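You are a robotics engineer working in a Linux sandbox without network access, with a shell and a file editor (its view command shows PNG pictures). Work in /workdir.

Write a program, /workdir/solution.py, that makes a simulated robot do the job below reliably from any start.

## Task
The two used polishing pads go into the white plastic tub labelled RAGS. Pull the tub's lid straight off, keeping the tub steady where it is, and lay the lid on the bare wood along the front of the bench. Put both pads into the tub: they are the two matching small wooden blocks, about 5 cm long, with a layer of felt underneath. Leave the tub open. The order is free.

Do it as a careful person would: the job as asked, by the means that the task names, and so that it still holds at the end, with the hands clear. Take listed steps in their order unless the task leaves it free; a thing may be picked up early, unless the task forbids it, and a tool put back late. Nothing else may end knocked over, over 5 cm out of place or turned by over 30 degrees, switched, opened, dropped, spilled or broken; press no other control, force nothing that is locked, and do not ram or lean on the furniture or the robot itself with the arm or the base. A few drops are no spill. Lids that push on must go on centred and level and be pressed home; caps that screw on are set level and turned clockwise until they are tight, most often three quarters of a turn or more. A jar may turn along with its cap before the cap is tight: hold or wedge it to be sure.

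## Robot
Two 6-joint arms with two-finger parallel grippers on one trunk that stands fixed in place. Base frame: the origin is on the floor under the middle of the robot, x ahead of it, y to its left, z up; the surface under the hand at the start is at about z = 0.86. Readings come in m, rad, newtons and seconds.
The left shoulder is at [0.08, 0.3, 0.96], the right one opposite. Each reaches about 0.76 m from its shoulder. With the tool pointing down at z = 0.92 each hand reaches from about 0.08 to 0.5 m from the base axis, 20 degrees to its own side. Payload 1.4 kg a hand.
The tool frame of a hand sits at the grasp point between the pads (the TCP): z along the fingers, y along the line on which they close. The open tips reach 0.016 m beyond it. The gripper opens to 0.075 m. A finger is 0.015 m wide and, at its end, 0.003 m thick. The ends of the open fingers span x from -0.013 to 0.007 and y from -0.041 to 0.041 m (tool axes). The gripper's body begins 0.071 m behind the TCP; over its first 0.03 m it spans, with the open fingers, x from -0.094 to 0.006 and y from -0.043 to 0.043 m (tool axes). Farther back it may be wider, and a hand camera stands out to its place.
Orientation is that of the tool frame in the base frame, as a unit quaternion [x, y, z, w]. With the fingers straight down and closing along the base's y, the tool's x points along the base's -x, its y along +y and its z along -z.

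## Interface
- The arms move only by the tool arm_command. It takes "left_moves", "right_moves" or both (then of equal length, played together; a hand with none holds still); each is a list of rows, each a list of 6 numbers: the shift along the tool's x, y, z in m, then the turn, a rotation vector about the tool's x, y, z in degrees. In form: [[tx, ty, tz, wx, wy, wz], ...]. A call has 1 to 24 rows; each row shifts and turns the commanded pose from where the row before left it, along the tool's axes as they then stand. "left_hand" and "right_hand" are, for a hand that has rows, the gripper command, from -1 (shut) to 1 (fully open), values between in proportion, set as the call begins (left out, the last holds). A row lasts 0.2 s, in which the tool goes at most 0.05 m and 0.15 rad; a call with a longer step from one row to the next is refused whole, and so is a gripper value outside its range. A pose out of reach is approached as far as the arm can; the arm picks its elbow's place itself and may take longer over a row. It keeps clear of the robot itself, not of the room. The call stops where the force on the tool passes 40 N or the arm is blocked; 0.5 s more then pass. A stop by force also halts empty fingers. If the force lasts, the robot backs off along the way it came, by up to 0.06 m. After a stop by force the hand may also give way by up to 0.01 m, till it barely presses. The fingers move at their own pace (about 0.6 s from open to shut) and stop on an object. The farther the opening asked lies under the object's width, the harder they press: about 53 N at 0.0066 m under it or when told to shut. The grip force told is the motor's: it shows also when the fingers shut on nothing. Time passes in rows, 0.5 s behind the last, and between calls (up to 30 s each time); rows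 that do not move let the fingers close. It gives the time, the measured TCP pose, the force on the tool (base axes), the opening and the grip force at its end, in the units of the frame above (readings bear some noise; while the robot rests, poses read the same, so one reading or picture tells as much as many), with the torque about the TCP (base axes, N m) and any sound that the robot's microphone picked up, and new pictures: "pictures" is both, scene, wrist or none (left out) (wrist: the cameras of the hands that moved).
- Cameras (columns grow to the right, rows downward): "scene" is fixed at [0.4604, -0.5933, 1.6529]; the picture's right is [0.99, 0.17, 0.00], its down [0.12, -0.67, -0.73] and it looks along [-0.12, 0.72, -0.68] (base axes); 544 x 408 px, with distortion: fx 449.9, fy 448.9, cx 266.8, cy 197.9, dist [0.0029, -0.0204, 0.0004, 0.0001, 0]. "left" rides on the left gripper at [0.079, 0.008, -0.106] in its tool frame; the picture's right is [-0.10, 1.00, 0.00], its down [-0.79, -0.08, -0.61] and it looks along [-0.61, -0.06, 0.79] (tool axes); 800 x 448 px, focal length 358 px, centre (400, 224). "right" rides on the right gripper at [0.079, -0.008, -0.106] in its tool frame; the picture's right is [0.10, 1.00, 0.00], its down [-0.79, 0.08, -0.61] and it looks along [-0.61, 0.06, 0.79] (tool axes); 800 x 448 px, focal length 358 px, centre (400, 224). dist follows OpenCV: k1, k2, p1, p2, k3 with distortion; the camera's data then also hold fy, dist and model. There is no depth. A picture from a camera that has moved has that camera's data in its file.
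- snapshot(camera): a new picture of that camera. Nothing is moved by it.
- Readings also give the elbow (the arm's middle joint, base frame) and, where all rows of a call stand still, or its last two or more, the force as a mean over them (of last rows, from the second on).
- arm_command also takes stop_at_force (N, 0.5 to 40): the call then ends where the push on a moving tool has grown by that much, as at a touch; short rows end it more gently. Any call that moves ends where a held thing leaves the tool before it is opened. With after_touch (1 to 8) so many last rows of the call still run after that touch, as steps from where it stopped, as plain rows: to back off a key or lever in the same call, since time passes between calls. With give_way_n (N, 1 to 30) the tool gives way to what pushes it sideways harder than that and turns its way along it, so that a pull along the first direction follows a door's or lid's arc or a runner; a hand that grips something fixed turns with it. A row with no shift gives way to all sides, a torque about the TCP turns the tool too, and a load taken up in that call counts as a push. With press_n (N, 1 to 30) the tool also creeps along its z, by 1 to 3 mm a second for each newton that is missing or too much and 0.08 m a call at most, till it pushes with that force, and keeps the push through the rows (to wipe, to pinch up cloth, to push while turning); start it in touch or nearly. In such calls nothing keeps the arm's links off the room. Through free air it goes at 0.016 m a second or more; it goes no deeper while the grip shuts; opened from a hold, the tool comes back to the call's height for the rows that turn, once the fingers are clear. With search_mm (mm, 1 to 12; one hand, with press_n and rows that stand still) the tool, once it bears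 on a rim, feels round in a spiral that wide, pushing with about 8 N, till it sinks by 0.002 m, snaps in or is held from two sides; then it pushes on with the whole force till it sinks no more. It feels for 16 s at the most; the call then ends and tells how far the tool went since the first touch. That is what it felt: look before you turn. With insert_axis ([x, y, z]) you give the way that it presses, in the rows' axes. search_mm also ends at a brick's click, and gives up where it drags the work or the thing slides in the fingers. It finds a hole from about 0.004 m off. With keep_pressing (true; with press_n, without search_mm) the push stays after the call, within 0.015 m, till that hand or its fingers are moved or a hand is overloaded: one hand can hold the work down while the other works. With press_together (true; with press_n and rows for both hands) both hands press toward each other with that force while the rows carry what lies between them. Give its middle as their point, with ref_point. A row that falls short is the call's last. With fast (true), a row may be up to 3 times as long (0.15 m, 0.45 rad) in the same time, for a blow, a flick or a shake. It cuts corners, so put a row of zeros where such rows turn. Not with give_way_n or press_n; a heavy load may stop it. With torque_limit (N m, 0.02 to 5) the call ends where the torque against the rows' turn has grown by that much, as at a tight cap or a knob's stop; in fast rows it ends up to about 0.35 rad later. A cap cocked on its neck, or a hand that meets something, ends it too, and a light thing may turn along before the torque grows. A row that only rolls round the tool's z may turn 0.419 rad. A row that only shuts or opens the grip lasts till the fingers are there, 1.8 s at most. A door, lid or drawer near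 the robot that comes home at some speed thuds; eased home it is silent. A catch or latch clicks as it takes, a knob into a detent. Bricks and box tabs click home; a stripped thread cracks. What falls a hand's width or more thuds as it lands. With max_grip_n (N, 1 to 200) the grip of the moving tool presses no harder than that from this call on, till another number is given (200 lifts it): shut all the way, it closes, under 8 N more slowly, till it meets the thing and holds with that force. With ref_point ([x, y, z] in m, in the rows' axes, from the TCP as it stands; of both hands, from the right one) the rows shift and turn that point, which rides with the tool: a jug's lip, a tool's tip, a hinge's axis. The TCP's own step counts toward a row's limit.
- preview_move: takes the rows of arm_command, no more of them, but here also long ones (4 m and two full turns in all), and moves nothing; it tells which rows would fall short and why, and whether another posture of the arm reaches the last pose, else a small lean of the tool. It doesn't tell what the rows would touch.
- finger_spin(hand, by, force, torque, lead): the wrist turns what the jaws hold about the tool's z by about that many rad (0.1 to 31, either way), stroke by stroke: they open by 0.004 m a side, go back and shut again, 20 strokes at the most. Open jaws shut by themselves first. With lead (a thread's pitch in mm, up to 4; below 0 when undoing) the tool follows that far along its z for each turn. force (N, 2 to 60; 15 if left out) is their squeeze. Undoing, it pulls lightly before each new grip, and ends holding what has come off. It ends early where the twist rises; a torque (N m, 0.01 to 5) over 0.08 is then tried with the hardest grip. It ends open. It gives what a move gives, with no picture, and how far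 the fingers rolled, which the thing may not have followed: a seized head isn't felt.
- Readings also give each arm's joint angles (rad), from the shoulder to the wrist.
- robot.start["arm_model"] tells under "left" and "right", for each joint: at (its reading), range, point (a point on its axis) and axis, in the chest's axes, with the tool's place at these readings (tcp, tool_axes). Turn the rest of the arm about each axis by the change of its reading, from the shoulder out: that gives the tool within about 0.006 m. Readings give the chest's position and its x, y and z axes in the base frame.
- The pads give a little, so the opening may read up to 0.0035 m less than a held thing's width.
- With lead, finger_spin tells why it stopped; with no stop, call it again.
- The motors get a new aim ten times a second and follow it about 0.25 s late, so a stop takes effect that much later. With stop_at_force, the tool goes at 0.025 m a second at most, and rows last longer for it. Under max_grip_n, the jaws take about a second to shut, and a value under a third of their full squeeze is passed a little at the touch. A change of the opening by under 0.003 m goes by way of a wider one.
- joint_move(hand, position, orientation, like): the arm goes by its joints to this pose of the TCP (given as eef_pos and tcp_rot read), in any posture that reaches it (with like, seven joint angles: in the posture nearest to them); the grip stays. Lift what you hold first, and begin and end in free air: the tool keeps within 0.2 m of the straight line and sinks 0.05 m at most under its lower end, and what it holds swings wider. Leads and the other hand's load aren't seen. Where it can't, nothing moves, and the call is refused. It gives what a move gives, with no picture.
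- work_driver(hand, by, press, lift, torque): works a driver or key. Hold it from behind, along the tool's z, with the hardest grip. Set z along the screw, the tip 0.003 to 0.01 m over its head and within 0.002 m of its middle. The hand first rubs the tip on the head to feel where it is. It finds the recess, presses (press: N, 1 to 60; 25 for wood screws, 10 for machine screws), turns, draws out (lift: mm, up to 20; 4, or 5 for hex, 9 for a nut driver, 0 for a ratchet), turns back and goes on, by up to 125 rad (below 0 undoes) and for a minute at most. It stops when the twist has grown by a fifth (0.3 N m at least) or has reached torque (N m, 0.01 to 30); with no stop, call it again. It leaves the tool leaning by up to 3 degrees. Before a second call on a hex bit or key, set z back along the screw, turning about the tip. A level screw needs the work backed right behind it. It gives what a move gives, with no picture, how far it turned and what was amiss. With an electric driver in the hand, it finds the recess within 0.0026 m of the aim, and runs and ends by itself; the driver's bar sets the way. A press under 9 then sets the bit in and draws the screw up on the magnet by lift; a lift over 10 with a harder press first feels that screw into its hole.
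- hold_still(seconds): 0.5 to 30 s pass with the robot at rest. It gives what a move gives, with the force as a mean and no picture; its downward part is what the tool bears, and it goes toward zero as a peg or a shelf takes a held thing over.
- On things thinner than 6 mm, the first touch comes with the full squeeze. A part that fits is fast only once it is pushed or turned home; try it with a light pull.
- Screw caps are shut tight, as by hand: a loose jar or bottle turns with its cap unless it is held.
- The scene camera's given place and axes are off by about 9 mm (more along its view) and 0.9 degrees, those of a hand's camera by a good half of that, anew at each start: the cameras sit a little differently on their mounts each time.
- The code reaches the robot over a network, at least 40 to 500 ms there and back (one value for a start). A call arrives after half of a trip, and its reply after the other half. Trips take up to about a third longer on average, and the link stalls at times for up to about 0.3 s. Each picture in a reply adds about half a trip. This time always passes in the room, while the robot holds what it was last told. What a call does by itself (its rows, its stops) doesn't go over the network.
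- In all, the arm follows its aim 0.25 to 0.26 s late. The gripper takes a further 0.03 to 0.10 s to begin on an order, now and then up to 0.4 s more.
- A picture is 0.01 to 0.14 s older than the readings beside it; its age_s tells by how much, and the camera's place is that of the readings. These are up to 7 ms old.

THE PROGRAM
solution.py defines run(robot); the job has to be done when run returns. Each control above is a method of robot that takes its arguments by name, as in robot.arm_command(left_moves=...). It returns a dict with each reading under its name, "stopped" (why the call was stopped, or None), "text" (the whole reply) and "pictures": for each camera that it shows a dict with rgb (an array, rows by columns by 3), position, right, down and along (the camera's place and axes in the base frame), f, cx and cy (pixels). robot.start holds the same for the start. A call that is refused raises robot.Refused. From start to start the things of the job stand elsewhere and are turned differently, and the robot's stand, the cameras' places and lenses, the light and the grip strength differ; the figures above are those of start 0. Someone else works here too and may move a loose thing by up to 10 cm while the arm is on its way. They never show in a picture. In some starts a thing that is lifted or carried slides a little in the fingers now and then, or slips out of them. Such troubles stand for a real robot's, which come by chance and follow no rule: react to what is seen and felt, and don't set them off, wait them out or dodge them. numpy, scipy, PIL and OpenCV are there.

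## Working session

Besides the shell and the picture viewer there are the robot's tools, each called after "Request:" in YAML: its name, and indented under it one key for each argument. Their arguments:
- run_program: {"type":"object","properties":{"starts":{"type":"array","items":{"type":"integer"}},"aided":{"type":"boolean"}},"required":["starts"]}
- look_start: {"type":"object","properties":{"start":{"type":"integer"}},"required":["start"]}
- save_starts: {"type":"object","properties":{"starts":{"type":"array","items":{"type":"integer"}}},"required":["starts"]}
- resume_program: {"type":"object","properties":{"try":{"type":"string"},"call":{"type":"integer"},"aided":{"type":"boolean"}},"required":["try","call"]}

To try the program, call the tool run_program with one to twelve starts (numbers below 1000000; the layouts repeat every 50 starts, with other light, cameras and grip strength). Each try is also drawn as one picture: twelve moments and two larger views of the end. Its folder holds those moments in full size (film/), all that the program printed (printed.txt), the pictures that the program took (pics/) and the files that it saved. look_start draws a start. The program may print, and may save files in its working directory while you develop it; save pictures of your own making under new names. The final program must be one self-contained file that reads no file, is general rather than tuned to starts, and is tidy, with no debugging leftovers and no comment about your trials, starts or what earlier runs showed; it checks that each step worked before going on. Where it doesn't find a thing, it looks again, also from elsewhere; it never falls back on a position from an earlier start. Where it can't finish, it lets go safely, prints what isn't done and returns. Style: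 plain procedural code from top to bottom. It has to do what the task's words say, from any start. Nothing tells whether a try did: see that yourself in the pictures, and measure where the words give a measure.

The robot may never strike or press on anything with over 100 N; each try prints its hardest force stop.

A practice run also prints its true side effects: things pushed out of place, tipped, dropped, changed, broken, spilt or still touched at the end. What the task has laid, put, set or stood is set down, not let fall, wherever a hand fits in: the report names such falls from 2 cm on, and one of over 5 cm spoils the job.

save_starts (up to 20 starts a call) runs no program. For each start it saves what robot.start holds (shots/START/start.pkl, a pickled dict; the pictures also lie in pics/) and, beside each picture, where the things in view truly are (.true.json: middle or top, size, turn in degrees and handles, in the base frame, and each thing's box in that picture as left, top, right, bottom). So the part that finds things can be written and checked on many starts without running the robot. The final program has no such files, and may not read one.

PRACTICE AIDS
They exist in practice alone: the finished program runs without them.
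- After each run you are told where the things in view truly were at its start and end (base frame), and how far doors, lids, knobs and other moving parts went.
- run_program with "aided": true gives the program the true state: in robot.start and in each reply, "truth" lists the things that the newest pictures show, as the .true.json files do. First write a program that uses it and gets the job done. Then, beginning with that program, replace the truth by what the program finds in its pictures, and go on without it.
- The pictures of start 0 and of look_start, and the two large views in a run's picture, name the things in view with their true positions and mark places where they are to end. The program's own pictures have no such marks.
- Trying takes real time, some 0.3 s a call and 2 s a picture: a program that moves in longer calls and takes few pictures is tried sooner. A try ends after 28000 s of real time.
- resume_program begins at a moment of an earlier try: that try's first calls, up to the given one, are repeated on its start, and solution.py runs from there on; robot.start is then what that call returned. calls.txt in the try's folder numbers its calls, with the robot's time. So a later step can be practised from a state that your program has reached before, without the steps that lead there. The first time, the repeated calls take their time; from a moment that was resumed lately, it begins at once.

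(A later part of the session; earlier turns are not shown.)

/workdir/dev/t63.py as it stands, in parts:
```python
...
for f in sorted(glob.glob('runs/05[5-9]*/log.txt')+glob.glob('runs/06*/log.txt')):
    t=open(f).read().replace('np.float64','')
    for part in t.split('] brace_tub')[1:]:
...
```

```bash
cd /workdir/runs; cp ../dev/final_v2.py ../solution.py; for n in 44 144; do echo == $n; grep -h "plan \|press\|grip left\|  ! " 079_start$n/log.txt | head -14 | sed 's/np.float64//g; s/array//g; s/'"'"'//g' | cut -c1-190; done; echo == 94; grep -h "plan \|sight\|press\|  ! \|SETBACK\|after \|grip" 079_start94/log.txt | sed 's/oil pad.*t0 w/w/; s/np.float64//g; s/array//g; s/'"'"'//g' | cut -c1-180 | head -105
```

```text
== 44
[7 t=13]   plan 1.71 left {left: (-46, skew, -5, pitch, -0.06, roll, -1, shift, 0.014, half, 0.047), right: (134, skew, -47, pitch, 0.2, roll, 1, shift, -0.014, half, 0.047)}
[21 t=50]   press {left: ([1.1, 0.3, 0.3]), right: ([-0.4,  0.3, -3.5])} {left: ([-6.,  2.,  0.]), right: ([10., -2.,  2.])}
[22 t=52]   press {left: ([1.2, 0.2, 0.4]), right: ([-3.1,  0.2, -3.7])} {left: ([-7.,  5.,  1.]), right: ([ 3., -6.,  0.])}
[23 t=53]    ! None pop
[23 t=53]   grip left 0.011 -> 0.011 0.1 true tcp [0.51  0.1   1.002]
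[24 t=55]   grip left 0.018 -> 0.0179 0.1 true tcp [0.51  0.1   1.004]
[25 t=57]   press {left: ([1.6, 0.6, 4.4]), right: ([-0.2, -1.5, -4.8])} {left: ([-1.,  1.,  1.]), right: ([ 3., -1.,  1.])}
[26 t=59]   press {left: ([1.1, 0.7, 1.7]), right: ([ 1.4, -2. , -2.7])} {left: ([0., 1., 0.]), right: ([6., 1., 1.])}
[28 t=61]   grip left 0.004 -> 0.004 0.1 true tcp [0.509 0.101 1.002]
[34 t=71]   grip left 0 -> 0.0062 13.7 true tcp [0.509 0.096 1.016]
[39 t=79]   grip left 0.026 -> 0.0262 0.5 true tcp [0.492 0.112 1.022]
[46 t=88]   grip left 0 -> 0.006 59.9 true tcp [0.506 0.102 1.014]
[55 t=110]   grip left 0.026 -> 0.0261 0.0 true tcp [0.478 0.28  0.906]
[79 t=162]    ! None thud
== 144
[7 t=12]   plan 1.62 left {left: (-46, skew, -5, pitch, -0.06, roll, -1, shift, 0.014, half, 0.047), right: (134, skew, -47, pitch, 0.2, roll, 1, shift, -0.014, half, 0.047)}
[20 t=43]   press {left: ([1.2, 0.8, 0.2]), right: ([-0.9,  0.1, -2.1])} {left: ([-3.,  3., -0.]), right: ([ 3., -3., -0.])}
[21 t=45]   press {left: ([1.6, 0.9, 0.4]), right: ([-2.3,  0.8, -5.2])} {left: ([-6.,  4.,  1.]), right: ([ 4., -5.,  2.])}
[22 t=46]    ! None pop
[22 t=46]   grip left 0.011 -> 0.0111 0.0 true tcp [0.513 0.099 1.001]
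[23 t=47]   grip left 0.018 -> 0.0181 0.0 true tcp [0.514 0.099 1.002]
[24 t=49]   press {left: ([2.6, 1.5, 2.6]), right: ([ 0.5, -0.9, -3.8])} {left: ([-2.,  2., -0.]), right: ([-5., -2., -1.])}
[25 t=50]   press {left: ([1.2, 1.5, 0.7]), right: ([ 2. , -1.5,  0.2])} {left: ([ 0.,  0., -0.]), right: ([-7., -1., -0.])}
[27 t=52]   grip left 0.004 -> 0.0042 0.1 true tcp [0.512 0.099 1.   ]
[33 t=61]   grip left 0 -> 0.0063 13.4 true tcp [0.511 0.094 1.016]
[38 t=68]   grip left 0.026 -> 0.0262 0.0 true tcp [0.495 0.11  1.024]
[43 t=74]   grip left 0 -> 0.0061 59.8 true tcp [0.507 0.098 1.014]
[52 t=93]   grip left 0.026 -> 0.026 0.4 true tcp [0.481 0.28  0.905]
[75 t=136]    ! None thud
== 94
[7 t=11]   v03 sight right shut_tub_edges score 0.56 h 0.226 at [0.535 0.046 0.778] vs truth [-0.  8.] 2deg dz 6.0 tilt 2.7 (1.7s)
[7 t=11]   plan 1.29 left {left: (-48, skew, -5, pitch, -0.06, roll, -1, shift, 0.014, half, 0.047), right: (132, skew, -54, pitch, -0.0, roll, 1, shift, -0.014, half, 0.047)}
[10 t=24]   v04 sight left shut_tub_edges score 0.44 h 0.144 at [0.545 0.034 0.732] vs truth [10. -4.] -1deg dz 5.3 tilt 3.0 (2.6s)
[11 t=24]   v05 sight right shut_tub_edges score 0.68 h 0.125 at [0.538 0.049 0.74 ] vs truth [ 3. 11.] -1deg dz -1.8 tilt 3.3 (2.9s)
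[14 t=34]   v06 sight left shut_tub_edges score 0.46 h 0.137 at [0.546 0.032 0.73 ] vs truth [11. -6.] -1deg dz 4.4 tilt 3.9 (0.7s)
[15 t=34]   v07 sight right shut_tub_edges score 0.62 h 0.129 at [0.535 0.049 0.731] vs truth [ 0. 11.] -1deg dz -3.7 tilt 3.1 (0.7s)
[16 t=34]   after brace_tub ite tub:[0.535, 0.038, 0.935]y-137t0 tub lid:[0.535, 0.038, 1.014]y-137t0 w [0.0046, 0.0049]
[22 t=45]   press {left: ([0.5, 0.3, 0.4]), right: ([-1.2,  1. , -0.7])} {left: ([-5.,  3., -1.]), right: ([-2., -5.,  1.])}
[23 t=47]   press {left: ([ 1.7, -0.1,  1.4]), right: ([-3.9,  3.1, -4.4])} {left: ([-4.,  5., -0.]), right: ([ 1., -6.,  0.])}
[24 t=48]   grip left 0.011 -> 0.0114 0.0 true tcp [0.511 0.097 1.004]
[25 t=49]   grip left 0.015 -> 0.0156 0.1 true tcp [0.511 0.098 1.005]
[26 t=50]   grip left 0.02 -> 0.0205 0.1 true tcp [0.512 0.097 1.006]
[27 t=52]   press {left: ([1.6, 0.1, 5.6]), right: ([-1.5,  0.8, -3.1])} {left: ([-2.,  1., -1.]), right: ([-5., -3.,  0.])}
[28 t=54]   press {left: ([1.3, 0.2, 1.5]), right: ([ 0.2, -0.7, -1.2])} {left: ([ 1., -1., -1.]), right: ([-2., -2., -1.])}
[30 t=56]   grip left 0.004 -> 0.0049 0.1 true tcp [0.504 0.102 0.996]
[34 t=61]   press {left: ([0.5, 0. , 0.3]), right: ([-0.8,  1.9, -2.7])} {left: ([-2.,  3.,  0.]), right: ([ 4., -2.,  1.])}
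[35 t=63]   press {left: ([3.2, 0.7, 4.3]), right: ([ -4.7,   3.5, -10.3])} {left: ([-8.,  7.,  0.]), right: ([ 4., -6.,  1.])}
[36 t=64]   grip left 0.011 -> 0.0106 0.0 true tcp [0.513 0.098 1.007]
[37 t=65]   grip left 0.015 -> 0.0144 0.1 true tcp [0.513 0.099 1.008]
[38 t=66]   grip left 0.02 -> 0.0201 0.0 true tcp [0.513 0.099 1.011]
[39 t=68]   press {left: ([2.2, 1. , 7.9]), right: ([-0.6,  0. , -8.9])} {left: ([0., 2., 1.]), right: ([ 3., -2., -0.])}
[40 t=70]   press {left: ([1.9, 0.7, 5.7]), right: ([ 0.8, -0.9, -4.7])} {left: ([-0.,  1., -0.]), right: ([ 1.,  0., -0.])}
[42 t=72]   grip left 0.004 -> 0.003 0.0 true tcp [0.505 0.103 0.998]
[48 t=80]   press {left: ([0.9, 0.2, 0.4]), right: ([-1.7,  1.3, -5.6])} {left: ([-2.,  3.,  0.]), right: ([-1., -4.,  1.])}
[49 t=82]   press {left: ([ 2.1, -0.2,  1.1]), right: ([ -3.9,   3.5, -10.7])} {left: ([-7.,  8.,  0.]), right: ([ 1., -8.,  1.])}
[50 t=83]   grip left 0.011 -> 0.0106 0.0 true tcp [0.512 0.097 1.004]
[51 t=84]   grip left 0.015 -> 0.0148 0.1 true tcp [0.512 0.098 1.007]
[52 t=86]   grip left 0.02 -> 0.0194 0.0 true tcp [0.512 0.098 1.008]
[53 t=87]   press {left: ([2. , 0.2, 7. ]), right: ([ 0.3, -0.2, -7.7])} {left: ([-2.,  0.,  1.]), right: ([ 1., -2., -1.])}
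[54 t=89]   press {left: ([2. , 0.5, 5.5]), right: ([ 1.6, -1. , -4.5])} {left: ([-0., -0.,  2.]), right: ([-5., -1.,  0.])}
[56 t=91]   grip left 0.004 -> 0.0034 0.1 true tcp [0.505 0.102 0.996]
[61 t=98]   press {left: ([ 0.5, -0.2,  0.3]), right: ([-1.4,  1.5, -0.9])} {left: ([-4.,  3.,  0.]), right: ([ 3., -3.,  1.])}
[62 t=100]   press {left: ([2.6, 0.7, 2.7]), right: ([-3.8,  3.6, -8.4])} {left: ([-8.,  6., -0.]), right: ([ 5., -7.,  2.])}
[63 t=101]   grip left 0.011 -> 0.0114 0.0 true tcp [0.514 0.1   1.004]
[64 t=102]   grip left 0.015 -> 0.0152 0.0 true tcp [0.514 0.1   1.006]
[65 t=104]   grip left 0.02 -> 0.0201 0.1 true tcp [0.514 0.1   1.007]
[66 t=105]   press {left: ([2.2, 0.8, 6.9]), right: ([-0.8,  0.4, -6.4])} {left: ([-0.,  1.,  1.]), right: ([ 3., -0., -1.])}
[67 t=107]   press {left: ([1.5, 0.8, 5.7]), right: ([ 0.5, -0.6, -3.5])} {left: ([-2.,  1.,  0.]), right: ([ 1.,  0., -0.])}
[69 t=109]   grip left 0.004 -> 0.0046 0.1 true tcp [0.509 0.103 1.   ]
[75 t=118]   press {left: ([ 0.3, -0.2,  0.4]), right: ([-1.5,  1.2, -3.1])} {left: ([-5.,  2.,  1.]), right: ([ 2., -3.,  1.])}
[76 t=119]   press {left: ([ 7.7,  0.5, 18.9]), right: ([-12. ,   8.9, -20.8])} {left: ([-7.,  7.,  0.]), right: ([ 5., -9., -0.])}
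[77 t=121]   press {left: ([ 3.3, -2.6, 16.6]), right: ([ -2.3,   2.8, -19.5])} {left: ([ 1., -0.,  2.]), right: ([ 5.,  3., -2.])}
[77 t=121]   SETBACK in loosen_lid the fingers are sliding on the tubs walls
[78 t=121]   after loosen_lid ite tub:[0.526, 0.069, 0.946]y-135t37 tub lid:[0.561, 0.035, 1.007]y-136t37 w [0.0046, 0.0049]
[80 t=125]   press {right: ([-0.1,  0.6, -0.7])} {right: ([-2., -0.,  1.])}
[86 t=140]   v09 sight right shut_tub_edges score 0.56 h 0.227 at [0.534 0.066 0.626] vs truth [2. 7.] -0deg dz 6.4 tilt 2.4 (1.6s)
[86 t=140]   plan 1.67 left {left: (-54, skew, 0, pitch, -0.06, roll, -1, shift, 0.014, half, 0.047), right: (126, skew, -42, pitch, 0.1, roll, 1, shift, -0.014, half, 0.047)}
[89 t=153]   v10 sight left shut_tub_edges score 0.42 h 0.138 at [0.541 0.054 0.569] vs truth [ 9. -5.] -3deg dz 3.9 tilt 3.3 (3.2s)
[90 t=153]   v11 sight right shut_tub_edges score 0.62 h 0.127 at [0.533 0.068 0.621] vs truth [1. 9.] -0deg dz 0.1 tilt 3.5 (3.3s)
[93 t=163]   v12 sight left shut_tub_edges score 0.44 h 0.146 at [0.548 0.05  0.608] vs truth [16. -9.] -1deg dz 12.0 tilt 2.0 (0.7s)
[94 t=163]   v13 sight right shut_tub_edges score 0.62 h 0.129 at [0.531 0.069 0.62 ] vs truth [-1. 10.] -0deg dz -1.9 tilt 3.6 (0.7s)
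[95 t=163]   after brace_tub ite tub:[0.532, 0.059, 0.935]y-144t0 tub lid:[0.534, 0.056, 1.014]y-145t0 w [0.0046, 0.0049]
[100 t=173]   press {left: ([ 0.2, -0.2,  0.2]), right: ([-0.4,  0.4,  0.1])} {left: ([-5.,  3.,  0.]), right: ([ 1., -4.,  2.])}
[101 t=175]   press {left: ([ 0.2, -0.4,  0.3]), right: ([-1.3,  2. ,  0.5])} {left: ([-4.,  6., -0.]), right: ([ 5., -4.,  1.])}
[102 t=176]   grip left 0.011 -> 0.0114 0.2 true tcp [0.514 0.123 1.001]
[103 t=177]   grip left 0.015 -> 0.0152 0.1 true tcp [0.514 0.123 1.003]
[104 t=178]   grip left 0.02 -> 0.0201 0.0 true tcp [0.514 0.123 1.004]
[105 t=180]   press {left: ([0.9, 0.1, 5.7]), right: ([ 0.4, -0.8, -0.2])} {left: ([-3.,  3.,  2.]), right: ([-4., -3.,  1.])}
[106 t=182]   press {left: ([0.9, 0.3, 5.6]), right: ([ 2.2, -2. ,  1.4])} {left: ([-1.,  1.,  1.]), right: ([1., 0., 0.])}
[108 t=184]   grip left 0.004 -> 0.0046 0.1 true tcp [0.51  0.127 0.999]
[113 t=191]   press {left: ([ 0.5, -0.3,  0.4]), right: ([-0.1,  1.4, -0.2])} {left: ([-5.,  2.,  1.]), right: ([-2., -4.,  1.])}
[114 t=193]   press {left: ([ 0.7, -1.3,  0.5]), right: ([-2.2,  3.5,  0.4])} {left: ([-9.,  8.,  1.]), right: ([ 8., -6.,  2.])}
[115 t=194]   grip left 0.011 -> 0.0106 0.0 true tcp [0.514 0.122 1.002]
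[116 t=195]   grip left 0.015 -> 0.0144 0.0 true tcp [0.514 0.121 1.004]
[117 t=196]   grip left 0.02 -> 0.0205 0.0 true tcp [0.514 0.121 1.006]
[118 t=198]   press {left: ([ 0.5, -0.7,  6.9]), right: ([ 0.3, -0.4, -0.1])} {left: ([-3.,  3.,  1.]), right: ([ 0., -2.,  0.])}
[119 t=200]   press {left: ([0.7, 0.1, 6.6]), right: ([ 1. , -1.8, -1. ])} {left: ([-2.,  1.,  1.]), right: ([-5., -1., -1.])}
[121 t=202]   grip left 0.004 -> 0.003 0.1 true tcp [0.51  0.128 0.999]
[127 t=210]   press {left: ([ 0.2, -0.4,  0.3]), right: ([-1. ,  1.1, -0.2])} {left: ([-3.,  3., -1.]), right: ([ 9., -1.,  1.])}
[128 t=211]   press {left: ([ 0.3, -1. ,  0.5]), right: ([-3.2,  3.4, -0.3])} {left: ([-7.,  8.,  0.]), right: ([ 4., -7.,  1.])}
[129 t=213]   grip left 0.011 -> 0.011 0.1 true tcp [0.514 0.121 1.001]
[130 t=214]   grip left 0.015 -> 0.0148 0.1 true tcp [0.514 0.121 1.002]
[131 t=215]   grip left 0.02 -> 0.0198 0.1 true tcp [0.514 0.121 1.004]
[132 t=216]   press {left: ([ 0.5, -0. ,  7.2]), right: ([-0.5, -0.8, -1.4])} {left: ([-3.,  2.,  0.]), right: ([-5., -4., -1.])}
[133 t=218]   press {left: ([1.1, 0.8, 5.6]), right: ([ 0.7, -1.6, -1.6])} {left: ([-1.,  1.,  0.]), right: ([3., 1., 0.])}
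[135 t=220]   grip left 0.004 -> 0.0034 0.0 true tcp [0.511 0.128 0.997]
[141 t=228]   press {left: ([-0.6, -2.3,  0.7]), right: ([-0.7,  1. , -0.4])} {left: ([-5.,  3.,  1.]), right: ([-5., -3.,  1.])}
[142 t=230]   press {left: ([-0.4, -2.8,  0.7]), right: ([-2.6,  3.5,  0.1])} {left: ([-8.,  8., -0.]), right: ([10., -5.,  3.])}
[143 t=231]   grip left 0.011 -> 0.0114 0.1 true tcp [0.514 0.119 1.003]
[144 t=232]   grip left 0.015 -> 0.0156 0.0 true tcp [0.514 0.119 1.004]
[145 t=233]   grip left 0.02 -> 0.0201 0.0 true tcp [0.514 0.119 1.007]
[146 t=234]   press {left: ([ 0.3, -2.2,  6.6]), right: ([ 0.3, -0.7, -0.6])} {left: ([-4.,  1.,  1.]), right: ([ 3., -1.,  1.])}
[147 t=236]   press {left: ([ 0.5, -1.8,  6.6]), right: ([ 1.1, -2.2, -2.4])} {left: ([-1.,  1.,  0.]), right: ([ 5.,  2., -2.])}
[149 t=238]   grip left 0.004 -> 0.0049 0.1 true tcp [0.51  0.126 0.998]
[155 t=246]   press {left: ([-0.5, -2.5,  0.3]), right: ([-1.5,  0.8, -0.4])} {left: ([-4.,  2., -0.]), right: ([ 6., -1.,  0.])}
[156 t=248]   press {left: ([-0.3, -3.6,  0.5]), right: ([-4.6,  4.3, -0.3])} {left: ([-11.,   9.,   0.]), right: ([10., -8.,  3.])}
[157 t=249]   grip left 0.011 -> 0.0106 0.0 true tcp [0.512 0.119 1.   ]
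[158 t=251]   grip left 0.015 -> 0.0144 0.0 true tcp [0.512 0.119 1.001]
[159 t=252]   grip left 0.02 -> 0.0194 0.0 true tcp [0.512 0.119 1.003]
[160 t=254]   press {left: ([-0.2, -2.4,  6.6]), right: ([-1.2, -1.1, -1.1])} {left: ([-7.,  1.,  2.]), right: ([ 3., -1., -0.])}
[161 t=255]   press {left: ([-0.2, -2.3,  6.7]), right: ([ 0.6, -2.2,  0.9])} {left: ([-1.,  0.,  1.]), right: ([-7., -2.,  1.])}
[163 t=257]   grip left 0.004 -> 0.003 0.0 true tcp [0.509 0.125 0.998]
[167 t=263]   press {left: ([ 0.7, -0.8,  0.7]), right: ([-1. ,  0.9, -0.8])} {left: ([-5.,  4.,  2.]), right: ([-1., -3.,  1.])}
[168 t=265]   press {left: ([ 0.5, -1.7,  0.9]), right: ([-3.8,  4.5, -0.4])} {left: ([-10.,  10.,   1.]), right: ([  2., -10.,   2.])}
[169 t=266]   grip left 0.011 -> 0.011 0.0 true tcp [0.516 0.121 1.003]
[170 t=267]   grip left 0.015 -> 0.0152 0.1 true tcp [0.516 0.12  1.004]
[171 t=268]   grip left 0.02 -> 0.0201 0.2 true tcp [0.516 0.12  1.006]
[172 t=270]   press {left: ([ 0.9, -1.2,  7.5]), right: ([ 0. , -1.2, -1.6])} {left: ([-2.,  3.,  0.]), right: ([ 2., -0.,  1.])}
[173 t=272]   press {left: ([ 1. , -1.3,  7. ]), right: ([ 0.6, -1.9, -2.1])} {left: ([0., 1., 0.]), right: ([-4., -1., -1.])}
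[175 t=274]   grip left 0.004 -> 0.0042 0.1 true tcp [0.511 0.126 0.995]
[175 t=274]   SETBACK in loosen_lid the lid has not come loose
[176 t=274]   after loosen_lid ite tub:[0.541, 0.048, 0.935]y-145t0 tub lid:[0.543, 0.045, 1.014]y-146t0 w [0.0042, 0.0049]
[183 t=290]   v15 sight right shut_tub_edges score 0.57 h 0.227 at [0.545 0.054 0.61 ] vs truth [4. 6.] -0deg dz 6.7 tilt 2.4 (1.7s)
[183 t=290]   plan 2.12 left {left: (-55, skew, 0, pitch, -0.06, roll, -1, shift, 0.014, half, 0.047), right: (125, skew, -42, pitch, 0.1, roll, 1, shift, -0.014, half, 0.047)}
[186 t=303]   v16 sight left shut_tub_edges score 0.43 h 0.139 at [0.55  0.045 0.58 ] vs truth [ 9. -3.] -2deg dz 7.7 tilt 1.4 (3.0s)
```

```bash
cd /workdir && cmp solution.py dev/final_v2.py && echo same && wc -l solution.py && python3 -m py_compile solution.py && grep -n -i -E "open\(|pickle|truth|\.save\(|imwrite|start [0-9]|trial|earlier run|debug" solution.py | head -20; ls -d */ | head -30
```

```text
same
1578 solution.py
__pycache__/
dev/
pics/
runs/
shots/
src/
start0/
```

```bash
cd /workdir && cat src/f_job.py
```

```text
# ---------------------------------------------------------------- the lid


def let_go(s, hand, opening):
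    """Open the fingers; if they are empty they stay shut, so as not to catch on anything."""
    s.held, s.load[hand] = None, ()
    if opening_of(s, hand) > EMPTY_OPENING:
        set_grip(s, hand, opening)


def take_hold(s, hand, name, width, open_to, force=FULL_GRIP):
    """Shut the fingers on a thing of that width; anything else is let go again."""
    set_grip(s, hand, 0, force=force)
    if abs(opening_of(s, hand) + 0.001 - width) > 0.003 + 0.06 * width:
        let_go(s, hand, open_to)
        raise Setback(f"the {hand} hand did not get hold of the {name}")
    s.held = SimpleNamespace(hand=hand, name=name, width=width, taken_at=true_pose(s, hand))


def check_hold(s):
    """Make sure that the held thing is still between the fingers."""
    held = s.held
    if opening_of(s, held.hand) < EMPTY_OPENING:
        s.held, s.load[held.hand] = None, ()
        raise Setback(f"the {held.name} has slipped out of the {held.hand} hand")


def brace_tub(s, plan):
    """Bring both hands up to opposite walls and let their cameras measure where they stand."""
    for hand, hold in plan.holds.items():
        forget_error(s, hand)
        travel(s, hand, *off_wall(s, hold, STAND_OFF), rest=2, openings={hand: BRACE_OPENING})
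    edges, least = (open_tub_edges, ASKEW_SCORE) if s.lid_loose else (shut_tub_edges, TUB_SCORE)
    expected = s.tub
    offset = sight_tub(s, SIDE, edges, 0.054, least)
    if length(offset) > 0.045 and not missed_at(s, expected):
        s.misses.append(expected)  # if the scene camera shows it there once more, that camera is off
        raise Setback("the tub is not where it was expected")
    shift_scene(s, offset)
    settle(s, {hand: off_wall(s, hold, 0.06) for hand, hold in plan.holds.items()}, tries=2)
    sight_tub(s, SIDE, edges, 0.018, least, again=True)
    for hand, (shift, _) in s.error.items():  # a loose lid can pass for the rim, so the heights seen first are kept
        shift[2] = plan.height_errors.setdefault(hand, shift[2])


def squeeze(s, plan, rests, force):
    """Press the tub between the hands, and a little down onto the bench; both must stay where they are."""
    press(s, rests, {plan.hand: force * plan.inward, OTHER[plan.hand]: -force * (plan.inward + 0.25 * UP)})
    if max(length(tool_pose(s, hand)[0] - arm_pose(hand, q)[0]) for hand, q in rests.items()) > 0.012:
        raise Setback("the fingers are sliding on the tub's walls")


def feel_wall(s, hand, face):
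    """Correct where a hand is taken to be by the wall that its fingertips touch."""
    inward, half = wall(s, face)
    tips = place(*true_pose(s, hand), finger_points(opening_of(s, hand))[:4])
    shift, twist = s.error[hand]
    s.error[hand] = shift - (half + ((tips - on_bench(s.tub)) @ inward).max()) * inward, twist


def loosen_lid(s, plan):
    """Steady the tub between the hands and spread one pair of fingers under the brim till the lid pops.

    These fingers point a little upward, so that the lower one holds the wall down while the upper one lifts.
    """
    holds = plan.holds
    for force, pitch in PRISING_TRIES:
        holds = {**holds, plan.hand: repitched(holds[plan.hand], pitch)}
        for distance, tries, near in ((0.009, 3, 0.0015), (0, 2, 0.0025)):
            settle(s, {hand: off_wall(s, hold, distance) for hand, hold in holds.items()}, tries=tries, near=near)
        rests = {hand: posture(s, hand) for hand in SIDE}
        try:
            squeeze(s, plan, rests, 4)
            if not s.lid_loose:
                squeeze(s, plan, rests, force)
            for opening in (0.011, 0.015, 0.02):
                if not s.lid_loose:
                    set_grip(s, plan.hand, opening, rest=1)
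            if s.lid_loose:  # a lid that is only just out of its seat snaps back
                set_grip(s, plan.hand, opening_of(s, plan.hand) + 0.007, rest=1)
            squeeze(s, plan, rests, 2)
            for hand, hold in holds.items():
                feel_wall(s, hand, hold.face)
        finally:
            press(s, rests, {hand: np.zeros(3) for hand in SIDE})
        if s.lid_loose:
            return
        shift_hand(s, plan.hand, -0.008 * plan.inward, rest=0)
        set_grip(s, plan.hand, BRACE_OPENING, rest=1)
    raise Setback("the lid has not come loose")


def push_lid_back(s, plan):
    """Slide a lid that lies askew on the tub toward the hand that is to take it, till its far edge is flush.

    That hand still steadies the tub. The other comes out from under the lid and pushes till it bears on the wall.
    """
    hand = OTHER[plan.hand]
    p, R = off_wall(s, plan.holds[hand], 0)
    rise = RIM + 0.002 - BACKING_HEIGHT
    for out, up in ((0.06, 0), (0.06, rise), (0.01, rise), (-0.005, rise), (0.06, rise), (0.06, 0), (0.008, 0), (0, 0)):
        settle(s, {hand: (p + out * plan.inward + up * UP, R)}, tries=2, near=0.0025)


def fork_lid(s, plan, distances, rise=0.0):
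    """Bring the level, open fingers round the lid's edge, by these distances from the wall; returns their hold."""
    hand = plan.hand
    hold = repitched(plan.holds[hand], 0)._replace(height=RIM + LID_THICKNESS / 2 + rise)
    glide(s, {hand: aim_at(s, hand, *off_wall(s, hold, distances[0]))}, openings={hand: FORK_OPENING})
    for distance in distances[1:]:
        settle(s, {hand: off_wall(s, hold, distance)}, tries=2)
    return hold


def lid_juts_out(s, plan):
    """Feel whether a lid that has fallen back onto the tub juts out far enough for a deep grip."""
    fork_lid(s, plan, (0.055, 0.04, 0.015))
    set_grip(s, plan.hand, 0, force=GENTLE_GRIP)
    felt = opening_of(s, plan.hand) > EMPTY_OPENING
    set_grip(s, plan.hand, FORK_OPENING)
    return felt


def draw_lid(s, plan):
    """Raise the lid a little by its narrow brim and rest it on the rim nearer to the hand, for a deeper grip."""
    fork_lid(s, plan, (0.02, 0.01, -0.0015), rise=0.003)  # the prised edge stands a little proud
    take_hold(s, plan.hand, "lid", LID_THICKNESS, FORK_OPENING, GENTLE_GRIP)
    p, R = s.held.taken_at
    try:
        for draw in (0, LID_DRAW):
            if not s.lid_loose:
                raise Setback("the lid has snapped shut again")
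            settle(s, {plan.hand: (p - draw * plan.inward + 0.006 * UP, R)}, 0.005, tries=2, near=0.003)
            check_hold(s)
    finally:
        let_go(s, plan.hand, FORK_OPENING)


def lift_lid(s, plan):
    """Pull the lid straight up and take the steadying hand away; the lid goes back down if the tub comes with it."""
    hand, other = plan.hand, OTHER[plan.hand]
    hold = fork_lid(s, plan, (0.02, 0.014, 0.0045))
    take_hold(s, hand, "lid", LID_THICKNESS, FORK_OPENING)
    p, R = s.held.taken_at
    s.load[hand] = lid_spheres(s.tub - LID_DRAW * plan.inward, p, R)
    s.lid_grip = spin(2, -s.tub[2] - hold.face * np.pi / 2) @ hold.R, hold.face, hold.shift
    settle(s, {hand: (p + 0.04 * UP, R)}, tries=2, near=0.007)
    check_hold(s)
    if tub_came_along(s, hand):
        s.lid_loose = False
        settle(s, {hand: (p, R)}, tries=2)
        let_go(s, hand, FORK_OPENING)
        raise Setback("the lid has snapped shut again")
    settle(s, {other: off_wall(s, plan.holds[other], 0.06)}, tries=1)


def lay_lid(s):
    """Carry the lid to the bare wood, set its far edge down, lower its near edge and slip the finger out."""
    hand = s.held.hand
    park(s, OTHER[hand])
    level, face, shift = s.lid_grip
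    spot = plan_lay(s, hand, level, face, shift)
    far_down, near_down, finger_out = lay_poses(spot, level, LID_HALF[face % 2], shift)
    forget_error(s, hand)
    travel(s, hand, far_down[0] + 0.035 * UP, far_down[1], step=0.025)
    check_hold(s)
    s.lid_off = True
    settle(s, {hand: (far_down[0] - 0.005 * UP, far_down[1])}, tries=1)
    let_go(s, hand, FORK_OPENING)
    for p, R in (near_down, finger_out, (finger_out[0] - 0.05 * finger_out[1][:, 2], finger_out[1])):
        glide(s, {hand: aim_at(s, hand, p, R)}, 0.008)


def take_off_lid(s):
    """Loosen the lid, lift it and lay it down; one that falls back onto the tub is pushed straight and taken again."""
    askew = s.lid_loose
    plan = s.brace = s.brace if askew else plan_brace(s)
    hand = plan.hand
    s.spent.append(hand)
    brace_tub(s, plan)
    for last_try in (False, True):
        loosen_lid(s, plan)
        set_grip(s, hand, BRACE_OPENING, rest=1)
        if askew:
            push_lid_back(s, plan)
        shift_hand(s, hand, -(0.05 if askew else 0.02) * plan.inward, 0.007, rest=0)
        try:
            if not (askew and lid_juts_out(s, plan)):
                draw_lid(s, plan)
            lift_lid(s, plan)
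            break
        except Setback as trouble:
            if last_try or opening_of(s, hand) > EMPTY_OPENING:
                raise
            print(f"Setback: {trouble}.")
        askew, s.held, s.load[hand] = True, None, ()
        shift_hand(s, hand, -0.05 * plan.inward, rest=0, openings={hand: BRACE_OPENING})
        settle(s, {hand: off_wall(s, plan.holds[hand], 0.06)}, tries=2)
    lay_lid(s)


# ---------------------------------------------------------------- the pads


def pick_pad(s, pad):
    """Take a pad with the hand that can best bring it to the tub."""
    grasps = [plan_grasp(s, hand, pad) for hand in SIDE]
    grasp = min(grasps, key=lambda g: g.cost + plan_release(s, g.hand, g.load, g.width).cost)
    hand = grasp.hand
    park(s, OTHER[hand])
    s.misses.append(pad)
    forget_error(s, hand)
    for _ in range(3):
        travel(s, hand, *pad_view_pose(s, pad, grasp), rest=2, openings={hand: FULL_OPENING})
        expected, earlier = pad, grasp
        pad = sight_pad(s, hand, pad, 0.07)
        grasp = plan_grasp(s, hand, pad)
        if length((pad - expected)[:2]) < 0.045 and length(turn_vector(grasp.R.T @ earlier.R)) < 0.5:
            break
    settle(s, {hand: (grasp.p - 0.05 * grasp.R[:, 2], grasp.R)}, 0.015, tries=2, near=0.005)
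    pad = sight_pad(s, hand, pad, 0)
    grasp = plan_grasp(s, hand, pad, grasp)
    s.pads = other_pads(s, pad)
    settle(s, {hand: (grasp.p - 0.035 * grasp.R[:, 2], grasp.R)}, tries=1, near=0.003)
    settle(s, {hand: (grasp.p, grasp.R)}, tries=2, near=0.003)
    take_hold(s, hand, "pad", grasp.width, FULL_OPENING)
    s.load[hand] = grasp.load
    s.misses.pop()
    glide(s, {hand: aim_at(s, hand, grasp.lifted, grasp.R)}, 0.015)
    check_hold(s)


def stow_pad(s):
    """Lower the held pad into the tub as far as the hand fits, and let go."""
    hand, width = s.held.hand, s.held.width
    forget_error(s, hand)
    release = plan_release(s, hand, s.load[hand], width)
    travel(s, hand, *tub_view_pose(s, hand, release.azimuth), rest=2)
    check_hold(s)
    sight_tub(s, [hand], open_tub_edges, 0.036)
    release = plan_release(s, hand, s.load[hand], width)
    travel(s, hand, release.above, release.R, step=0.02)
    settle(s, {hand: (release.above, release.R)}, tries=2, near=0.003)
    check_hold(s)
    settle(s, {hand: (release.p, release.R)}, tries=1)
    check_hold(s)
    miss = true_pose(s, hand)[0] - release.p
    if length(miss[:2]) > 0.012 or miss[2] > 0.015:
        raise Setback("the pad did not get into the tub's mouth")
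    s.stowed += 1
    let_go(s, hand, width + 0.012)
    glide(s, {hand: aim_at(s, hand, release.above, release.R)}, 0.015)


# ---------------------------------------------------------------- the job


def wake(robot):
    """The state of the job as it begins."""
    s = SimpleNamespace(robot=robot, reading=robot.start, adrift=set(), held=None,
                        views=[], rival_fits={}, scene_shift=np.zeros(3), strip=None, tub=None, tub_edges=None,
                        brace=None, spent=[], lid=None, lid_grip=None, lid_loose=False, lid_off=False,
                        pads=[], misses=[], stowed=0)
    s.aim = {hand: tool_pose(s, hand) for hand in SIDE}
    s.error = {hand: (np.zeros(3), np.eye(3)) for hand in SIDE}
    s.sag = {hand: np.zeros(6) for hand in SIDE}
    s.load = {hand: () for hand in SIDE}
    s.mount = {hand: find_mount(s, hand) for hand in SIDE}
    return s


def work_on(s):
    """Look at how things stand and do the next part of the job; tells whether there was one."""
    if s.held:
        set_grip(s, s.held.hand, 0)
        check_hold(s)
    look_for_tub(s)
    if s.held:
        (lay_lid if s.held.name == "lid" else stow_pad)(s)
        return True
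    look_over_bench(s)
    if any(pad[0] < s.strip + STRIP_DEPTH / 2 and not missed_at(s, pad) for pad in s.pads):
        s.stowed = min(s.stowed, 1)
    if not s.lid_off:
        take_off_lid(s)
    elif s.pads and s.stowed < 2:
        pick_pad(s, s.pads[0])
        stow_pad(s)
    else:
        return False
    return True


def put_back(s):
    """Set the held thing down where it was taken, or failing that leave it low over the bench."""
    hand, (p, R) = s.held.hand, s.held.taken_at
    with suppress(Setback):
        back_off(s, hand)
        travel(s, hand, p + 0.04 * UP, R, step=0.02)
        glide(s, {hand: aim_at(s, hand, p + 0.003 * UP, R)})
    let_go(s, hand, s.held.width + 0.02)


def run(robot):
    """Do the job part by part, looking anew after each setback, and end with the hands drawn back."""
    s = wake(robot)
    find_tub(s, take_view(s, "scene"))
    with suppress(Setback):
        glide(s, {hand: (s.aim[hand][0] + 0.025 * UP, s.aim[hand][1]) for hand in SIDE}, rest=0)
    troubles = []
    for _ in range(20):
        try:
            if not work_on(s):
                break
        except Setback as trouble:
            print(f"Setback: {trouble}.")
            troubles.append(str(trouble))
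            if troubles.count(str(trouble)) > 3:
                break
    if s.held:
        with suppress(Setback):
            put_back(s)
    for hand in SIDE:
        with suppress(Setback):
            park(s, hand)
    if not s.lid_off:
        print("Not done: the lid has not been taken off and laid down.")
    elif s.lid is None or abs(s.lid[0] - s.strip) > STRIP_DEPTH / 2 - LID_HALF[1]:
        print("Not done for certain: the lid is off, but it has not been seen lying wholly on the bare wood.")
    if s.stowed < 2:
        print(f"Not done: only {s.stowed} of the two pads are known to be in the tub.")
```

```bash
cd /workdir && grep -n "" src/d_plans.py | sed -n 1,190p
```

```text
1:
2:
3:# ---------------------------------------------------------------- planning
4:
5:PRISING_HEIGHT = RIM - 0.0105
6:BACKING_HEIGHT = RIM - 0.02
7:BRACE_OPENING = 0.004
8:PRISING_TRIES = ((7, -0.06), (10, -0.06), (10, -0.11), (10, -0.01), (13, -0.08), (13, -0.03))
9:STAND_OFF = 0.09
10:LID_DRAW = 0.022
11:DEEP_BITE = 0.02
12:FORK_OPENING = 0.026
13:GENTLE_GRIP = 10
14:
15:Hold = namedtuple("Hold", "face R shift height")
16:
17:
18:def shortfall(value, wanted):
19:    """A cost that is zero from the wanted value up, and one where the value is zero."""
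20:    return np.maximum(1 - value / wanted, 0) ** 2
21:
22:
23:def strain(s, hand, p, R, wanted):
24:    """Zero where the arm takes these true poses with the wanted slack, and growing as the slack runs out."""
25:    return shortfall(slack(arm_angles(hand, *as_read(s, hand, p, R))), wanted)
26:
27:
28:def repitched(hold, pitch):
29:    """The same hold with the fingers at another pitch."""
30:    R = hold.R
31:    return hold._replace(R=attitude(np.arctan2(R[1, 2], R[0, 2]), pitch, np.sign(R[2, 1]) * np.pi / 2))
32:
33:
34:def wall(s, face):
35:    """Inward normal of one of the tub's four walls and its distance from the tub's middle."""
36:    return heading(s.tub[2] + face * np.pi / 2), TUB_HALF[face % 2]
37:
38:
39:def off_wall(s, hold, distance):
40:    """The tool's pose with the fingertips that far short of a wall, and the hold's shift to the left of its middle.
41:
42:    From afar the tool stands a little aside, so that its camera sees more of the tub.
43:    """
44:    R = hold.R
45:    inward, half = wall(s, hold.face)
46:    left = np.cross(UP, inward)
47:    corners = (finger_points(BRACE_OPENING)[:4] - TIP) @ np.swapaxes(R, -1, -2)
48:    lead = (corners @ inward).max(-1, keepdims=True)
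49:    weights = np.exp((corners @ inward - lead) / 0.001)
50:    offset = (corners @ left * weights).sum(-1, keepdims=True) / weights.sum(-1, keepdims=True)
51:    touch = on_bench(s.tub, hold.height - BENCH) + (hold.shift - offset) * left - (half + lead) * inward - R @ TIP
52:    way = (0.65 * R[..., 2] + 0.35 * inward) * [1, 1, 0]
53:    return touch - distance * way / (way @ inward)[..., None] + np.clip(distance - 0.02, 0, 0.04) * R[..., 0], R
54:
55:
56:def best_hold(s, hand, face, shift, prises):
57:    """The best way for a hand to press on a wall, with its cost."""
58:    if prises:
59:        skew, pitch, roll = combinations(np.radians(np.arange(-30, 31, 5)), PRISING_TRIES[0][1], [1, -1])
60:        cost = (skew / 0.3) ** 2
61:    else:
62:        skew, pitch, roll = combinations(np.radians(np.arange(-78, 79, 6)), np.linspace(-0.1, 0.5, 7), [1, -1])
63:        cost = (skew / 1.15) ** 4 + 2 * pitch ** 2 + 9 * (skew * roll > 0.6) + 9 * (pitch > np.cos(skew))
64:    R = attitude(s.tub[2] + face * np.pi / 2 + skew, pitch, roll * np.pi / 2)
65:    hold = Hold(face, R, shift, PRISING_HEIGHT if prises else BACKING_HEIGHT)
66:    q, q_back = (arm_angles(hand, *off_wall(s, hold, distance)) for distance in (0, STAND_OFF))
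67:    torques = joint_torques(hand, q, PRISING_TRIES[-1][0] * wall(s, face)[0])
68:    cost += 4 * shortfall(slack(q), 0.3) + 2 * shortfall(slack(q_back), 0.2)
69:    cost += 4 * shortfall(slack(q + torques / JOINT_STIFFNESS), 0.2)
70:    cost += 20 * np.maximum(np.abs(torques / JOINT_TORQUE).max(-1) - 0.7, 0) ** 2
71:    for angles in (q, q_back):
72:        centres, radii = arm_spheres(hand, angles, BRACE_OPENING)
73:        gap = np.minimum(room_gap(s, centres, radii).min(-1), tub_gap(s, centres, radii)[:, FINGER_POINTS:].min(-1))
74:        cost += 4 * shortfall(gap, 0.025)
75:    return cost.min(), hold._replace(R=R[cost.argmin()])
76:
77:
78:def plan_brace(s):
79:    """Choose the hand that lifts the lid, its wall, and how both hands meet the tub."""
80:    plans = []
81:    for hand in SIDE:
82:        for face in range(4):
83:            for share in (-1, -0.5, 0, 0.5, 1):
84:                shift = share * (TUB_HALF[1 - face % 2] - 0.036)
85:                cost, hold = best_hold(s, hand, face, shift, True)
86:                back_cost, back_hold = best_hold(s, OTHER[hand], face + 2, -shift, False)
87:                cost += back_cost + 0.4 * share ** 2 + 0.7 * s.spent.count(hand)
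88:                holds = {hand: hold, OTHER[hand]: back_hold}
89:                plans.append(SimpleNamespace(cost=cost, hand=hand, inward=wall(s, face)[0], holds=holds,
90:                                             height_errors={}))
91:    return min(plans, key=lambda plan: plan.cost)
92:
93:
94:def other_pads(s, pad):
95:    return sorted(s.pads, key=lambda other: length((other - pad)[:2]))[1:]
96:
97:
98:def plan_grasp(s, hand, pad, like=None):
99:    """The best way for a hand to take a pad, much like an earlier grasp if one is given."""
100:    quarter, twist, pitch, short = combinations(
101:        range(4), np.linspace(-0.48, 0.48, 9), np.radians(np.arange(37, 106, 4)), [0, 0.012])
102:    azimuth = pad[2] + quarter * np.pi / 2 + twist
103:    R = attitude(azimuth, pitch)
104:    p = on_bench(pad, 0.011) - R @ TIP + (0.008 * np.cos(pitch) - short)[:, None] * heading(azimuth)
105:    cost = quarter % 2 * (0.8 + 100 * short) + 60 * short + 12 * twist ** 2 + 2 * (pitch - 1.15) ** 2
106:    if like:
107:        cost += 100 * np.maximum(length(turn_vector(like.R.T @ R)) - 0.15, 0)
108:    from_edge = min(s.strip - 0.05 - pad[0], tub_gap(s, on_bench(pad), 0.07))
109:    lifted = p + [np.clip(from_edge, 0, 0.03), 0, 0.055]
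110:    for position in (p, p - 0.06 * R[..., 2], lifted):
111:        centres, radii = arm_spheres(hand, arm_angles(hand, position, R), FULL_OPENING)
112:        cost += 4 * strain(s, hand, position, R, 0.25) + 3 * shortfall(tub_gap(s, centres, radii).min(-1), 0.04)
113:        cost += 3 * shortfall(room_gap(s, centres, radii)[:, 12:].min(-1), 0.02)
114:        cost += 2 * shortfall(pads_gap(other_pads(s, pad), centres, radii).min(-1), 0.015)
115:    i = cost.argmin()
116:    ends = on_bench(pad, PAD_SIZE[2] / 2) + np.outer([-0.011, 0.011], heading(pad[2]))
117:    return SimpleNamespace(cost=cost[i], hand=hand, p=p[i], R=R[i], lifted=lifted[i],
118:                           azimuth=azimuth[i], pitch=pitch[i], width=PAD_SIZE[1 - quarter[i] % 2],
119:                           load=np.column_stack([(ends - p[i]) @ R[i], [0.024, 0.024]]))
120:
121:
122:def pad_view_pose(s, pad, grasp):
123:    """A pose near the grasp from which the hand's camera looks well down on the pad."""
124:    swing, steeper, lift, back = combinations(
125:        [-0.4, -0.2, 0, 0.2, 0.4], [-0.15, 0, 0.15, 0.3, 0.45], [-0.02, 0, 0.025], [0.09, 0.11, 0.13, 0.15])
126:    R = attitude(grasp.azimuth + swing, grasp.pitch + steeper)
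127:    p = on_bench(pad, PAD_SIZE[2] / 2) - lift[:, None] * R[..., 0] - back[:, None] * R[..., 2]
128:    gaze = p + R @ s.mount[grasp.hand][0] - on_bench(pad)
129:    centres, radii = arm_spheres(grasp.hand, arm_angles(grasp.hand, p, R), FULL_OPENING)
130:    cost = swing ** 2 + steeper ** 2 + 5 * back + 3 * lift + 10 * shortfall(gaze[:, 2] / length(gaze), 0.65)
131:    cost += 4 * strain(s, grasp.hand, p, R, 0.2) + 3 * shortfall(tub_gap(s, centres, radii).min(-1), 0.05)
132:    cost += 3 * shortfall(room_gap(s, centres, radii).min(-1), 0.035)
133:    return p[cost.argmin()], R[cost.argmin()]
134:
135:
136:def tub_view_pose(s, hand, azimuth):
137:    """A pose over the bench from which the hand's camera sees the tub beside the fingers and what they hold."""
138:    back, pitch, swing, aside = combinations(
139:        [0.12, 0.14, 0.17, 0.2], [0.5, 0.65, 0.8, 0.95], np.linspace(-1, 1, 9), [-1.2, -0.9, -0.6, 0.6, 0.9, 1.2])
140:    R = attitude(azimuth + swing + aside, pitch)
141:    p = on_bench(s.tub, TUB_HEIGHT + 0.04) - back[:, None] * heading(azimuth + swing)
142:    loops = np.vstack([rounded_loop(TUB_HALF, 0.018, height, (2, 2, 1))[0] for height in (0, TUB_HEIGHT)])
143:    eye, axes = s.mount[hand]
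144:    seen = ((place(on_bench(s.tub), spin(2, s.tub[2]), loops) - p[:, None]) @ R - eye) @ axes
145:    across, down = np.abs(seen[..., 0] / seen[..., 2]), seen[..., 1] / seen[..., 2]
146:    missed = (across < 0.3 + 1.1 * np.maximum(down, 0)) | (across > 1) | (np.abs(down) > 0.55)
147:    centres, radii = arm_spheres(hand, arm_angles(hand, p, R), FULL_OPENING)
148:    cost = 6 * missed.mean(1) + 4 * strain(s, hand, p, R, 0.2) + 5 * back + (swing + aside) ** 2
149:    cost += 4 * shortfall(tub_gap(s, centres, radii).min(-1), 0.06)
150:    cost += 15 * np.maximum(s.strip - 0.07 - p[:, 0], 0)
151:    return p[cost.argmin()], R[cost.argmin()]
152:
153:
154:def plan_release(s, hand, load, width):
155:    """The best way to hold a pad inside the tub, as deep as the hand fits with room to spare."""
156:    bearing = np.arctan2(s.tub[1] - 0.3 * SIDE[hand], s.tub[0] - 0.06)
157:    azimuth, pitch, roll, depth, short = combinations(
158:        bearing + np.linspace(-0.8, 0.8, 9), np.radians(np.arange(12, 70, 8)), np.linspace(-1.5, 1.5, 7),
159:        [-0.008, 0.002, 0.015, 0.03, 0.045], [0, 0.012])
160:    R = attitude(azimuth, pitch, roll)
161:    p = on_bench(s.tub, TUB_HEIGHT - depth) - R @ load[:, :3].mean(0) - short[:, None] * heading(azimuth)
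162:    above = p + (depth + 0.055)[:, None] * UP
163:    cost = 0.3 * roll ** 2 - 12 * depth + 0.3 * (pitch - 0.9) ** 2
164:    cost += 3 * strain(s, hand, p, R, 0.25) + 3 * strain(s, hand, above, R, 0.25)
165:    centres, radii = arm_spheres(hand, arm_angles(hand, p, R), width + 0.008, load)
166:    cost += 8 * shortfall(tub_gap(s, centres, radii, hollow=True).min(-1), 0.018)
167:    cost += 3 * shortfall(room_gap(s, centres, radii).min(-1), 0.025)
168:    i = cost.argmin()
169:    return SimpleNamespace(cost=cost[i], p=p[i], R=R[i], above=above[i], azimuth=azimuth[i])
170:
171:
172:def lid_spheres(lid, p, R):
173:    """Spheres, in tool axes, that cover a lid at (x, y, yaw) on the tub when the tool holds it at this pose."""
174:    grid = np.column_stack(combinations(*np.outer(LID_HALF - 0.008, [-1, -0.5, 0, 0.5, 1]), 0))
175:    points = place(on_bench(lid, TUB_HEIGHT + LID_THICKNESS / 2), spin(2, lid[2]), grid)
176:    return np.column_stack([(points - p) @ R, np.full(len(points), 0.008)])
177:
178:
179:def lay_poses(spots, level, half, shift):
180:    """Tool poses for laying the lid at spots (x, y, azimuth): its far edge down, its near edge down, the finger out.
181:
182:    level is the tool's attitude when the lid is level and points along x; half is its half length that way.
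183:    """
184:    ahead, left = heading(spots[..., 2]), heading(spots[..., 2] + np.pi / 2)
185:    far_edge = np.concatenate([spots[..., :2], 0 * spots[..., 2:] + BENCH], -1) + half * ahead + shift * left
186:    span = 2 * half - DEEP_BITE
187:    poses = []
188:    for pitch, back, height in ((0.5, span * np.cos(0.5), span * np.sin(0.5) + 0.006),
189:                                (0.5, 2 * half - 0.018, 0.014), (0.7, 2 * half + 0.008, 0.013)):
190:        R = spin(2, spots[..., 2]) @ spin(1, pitch) @ level
```

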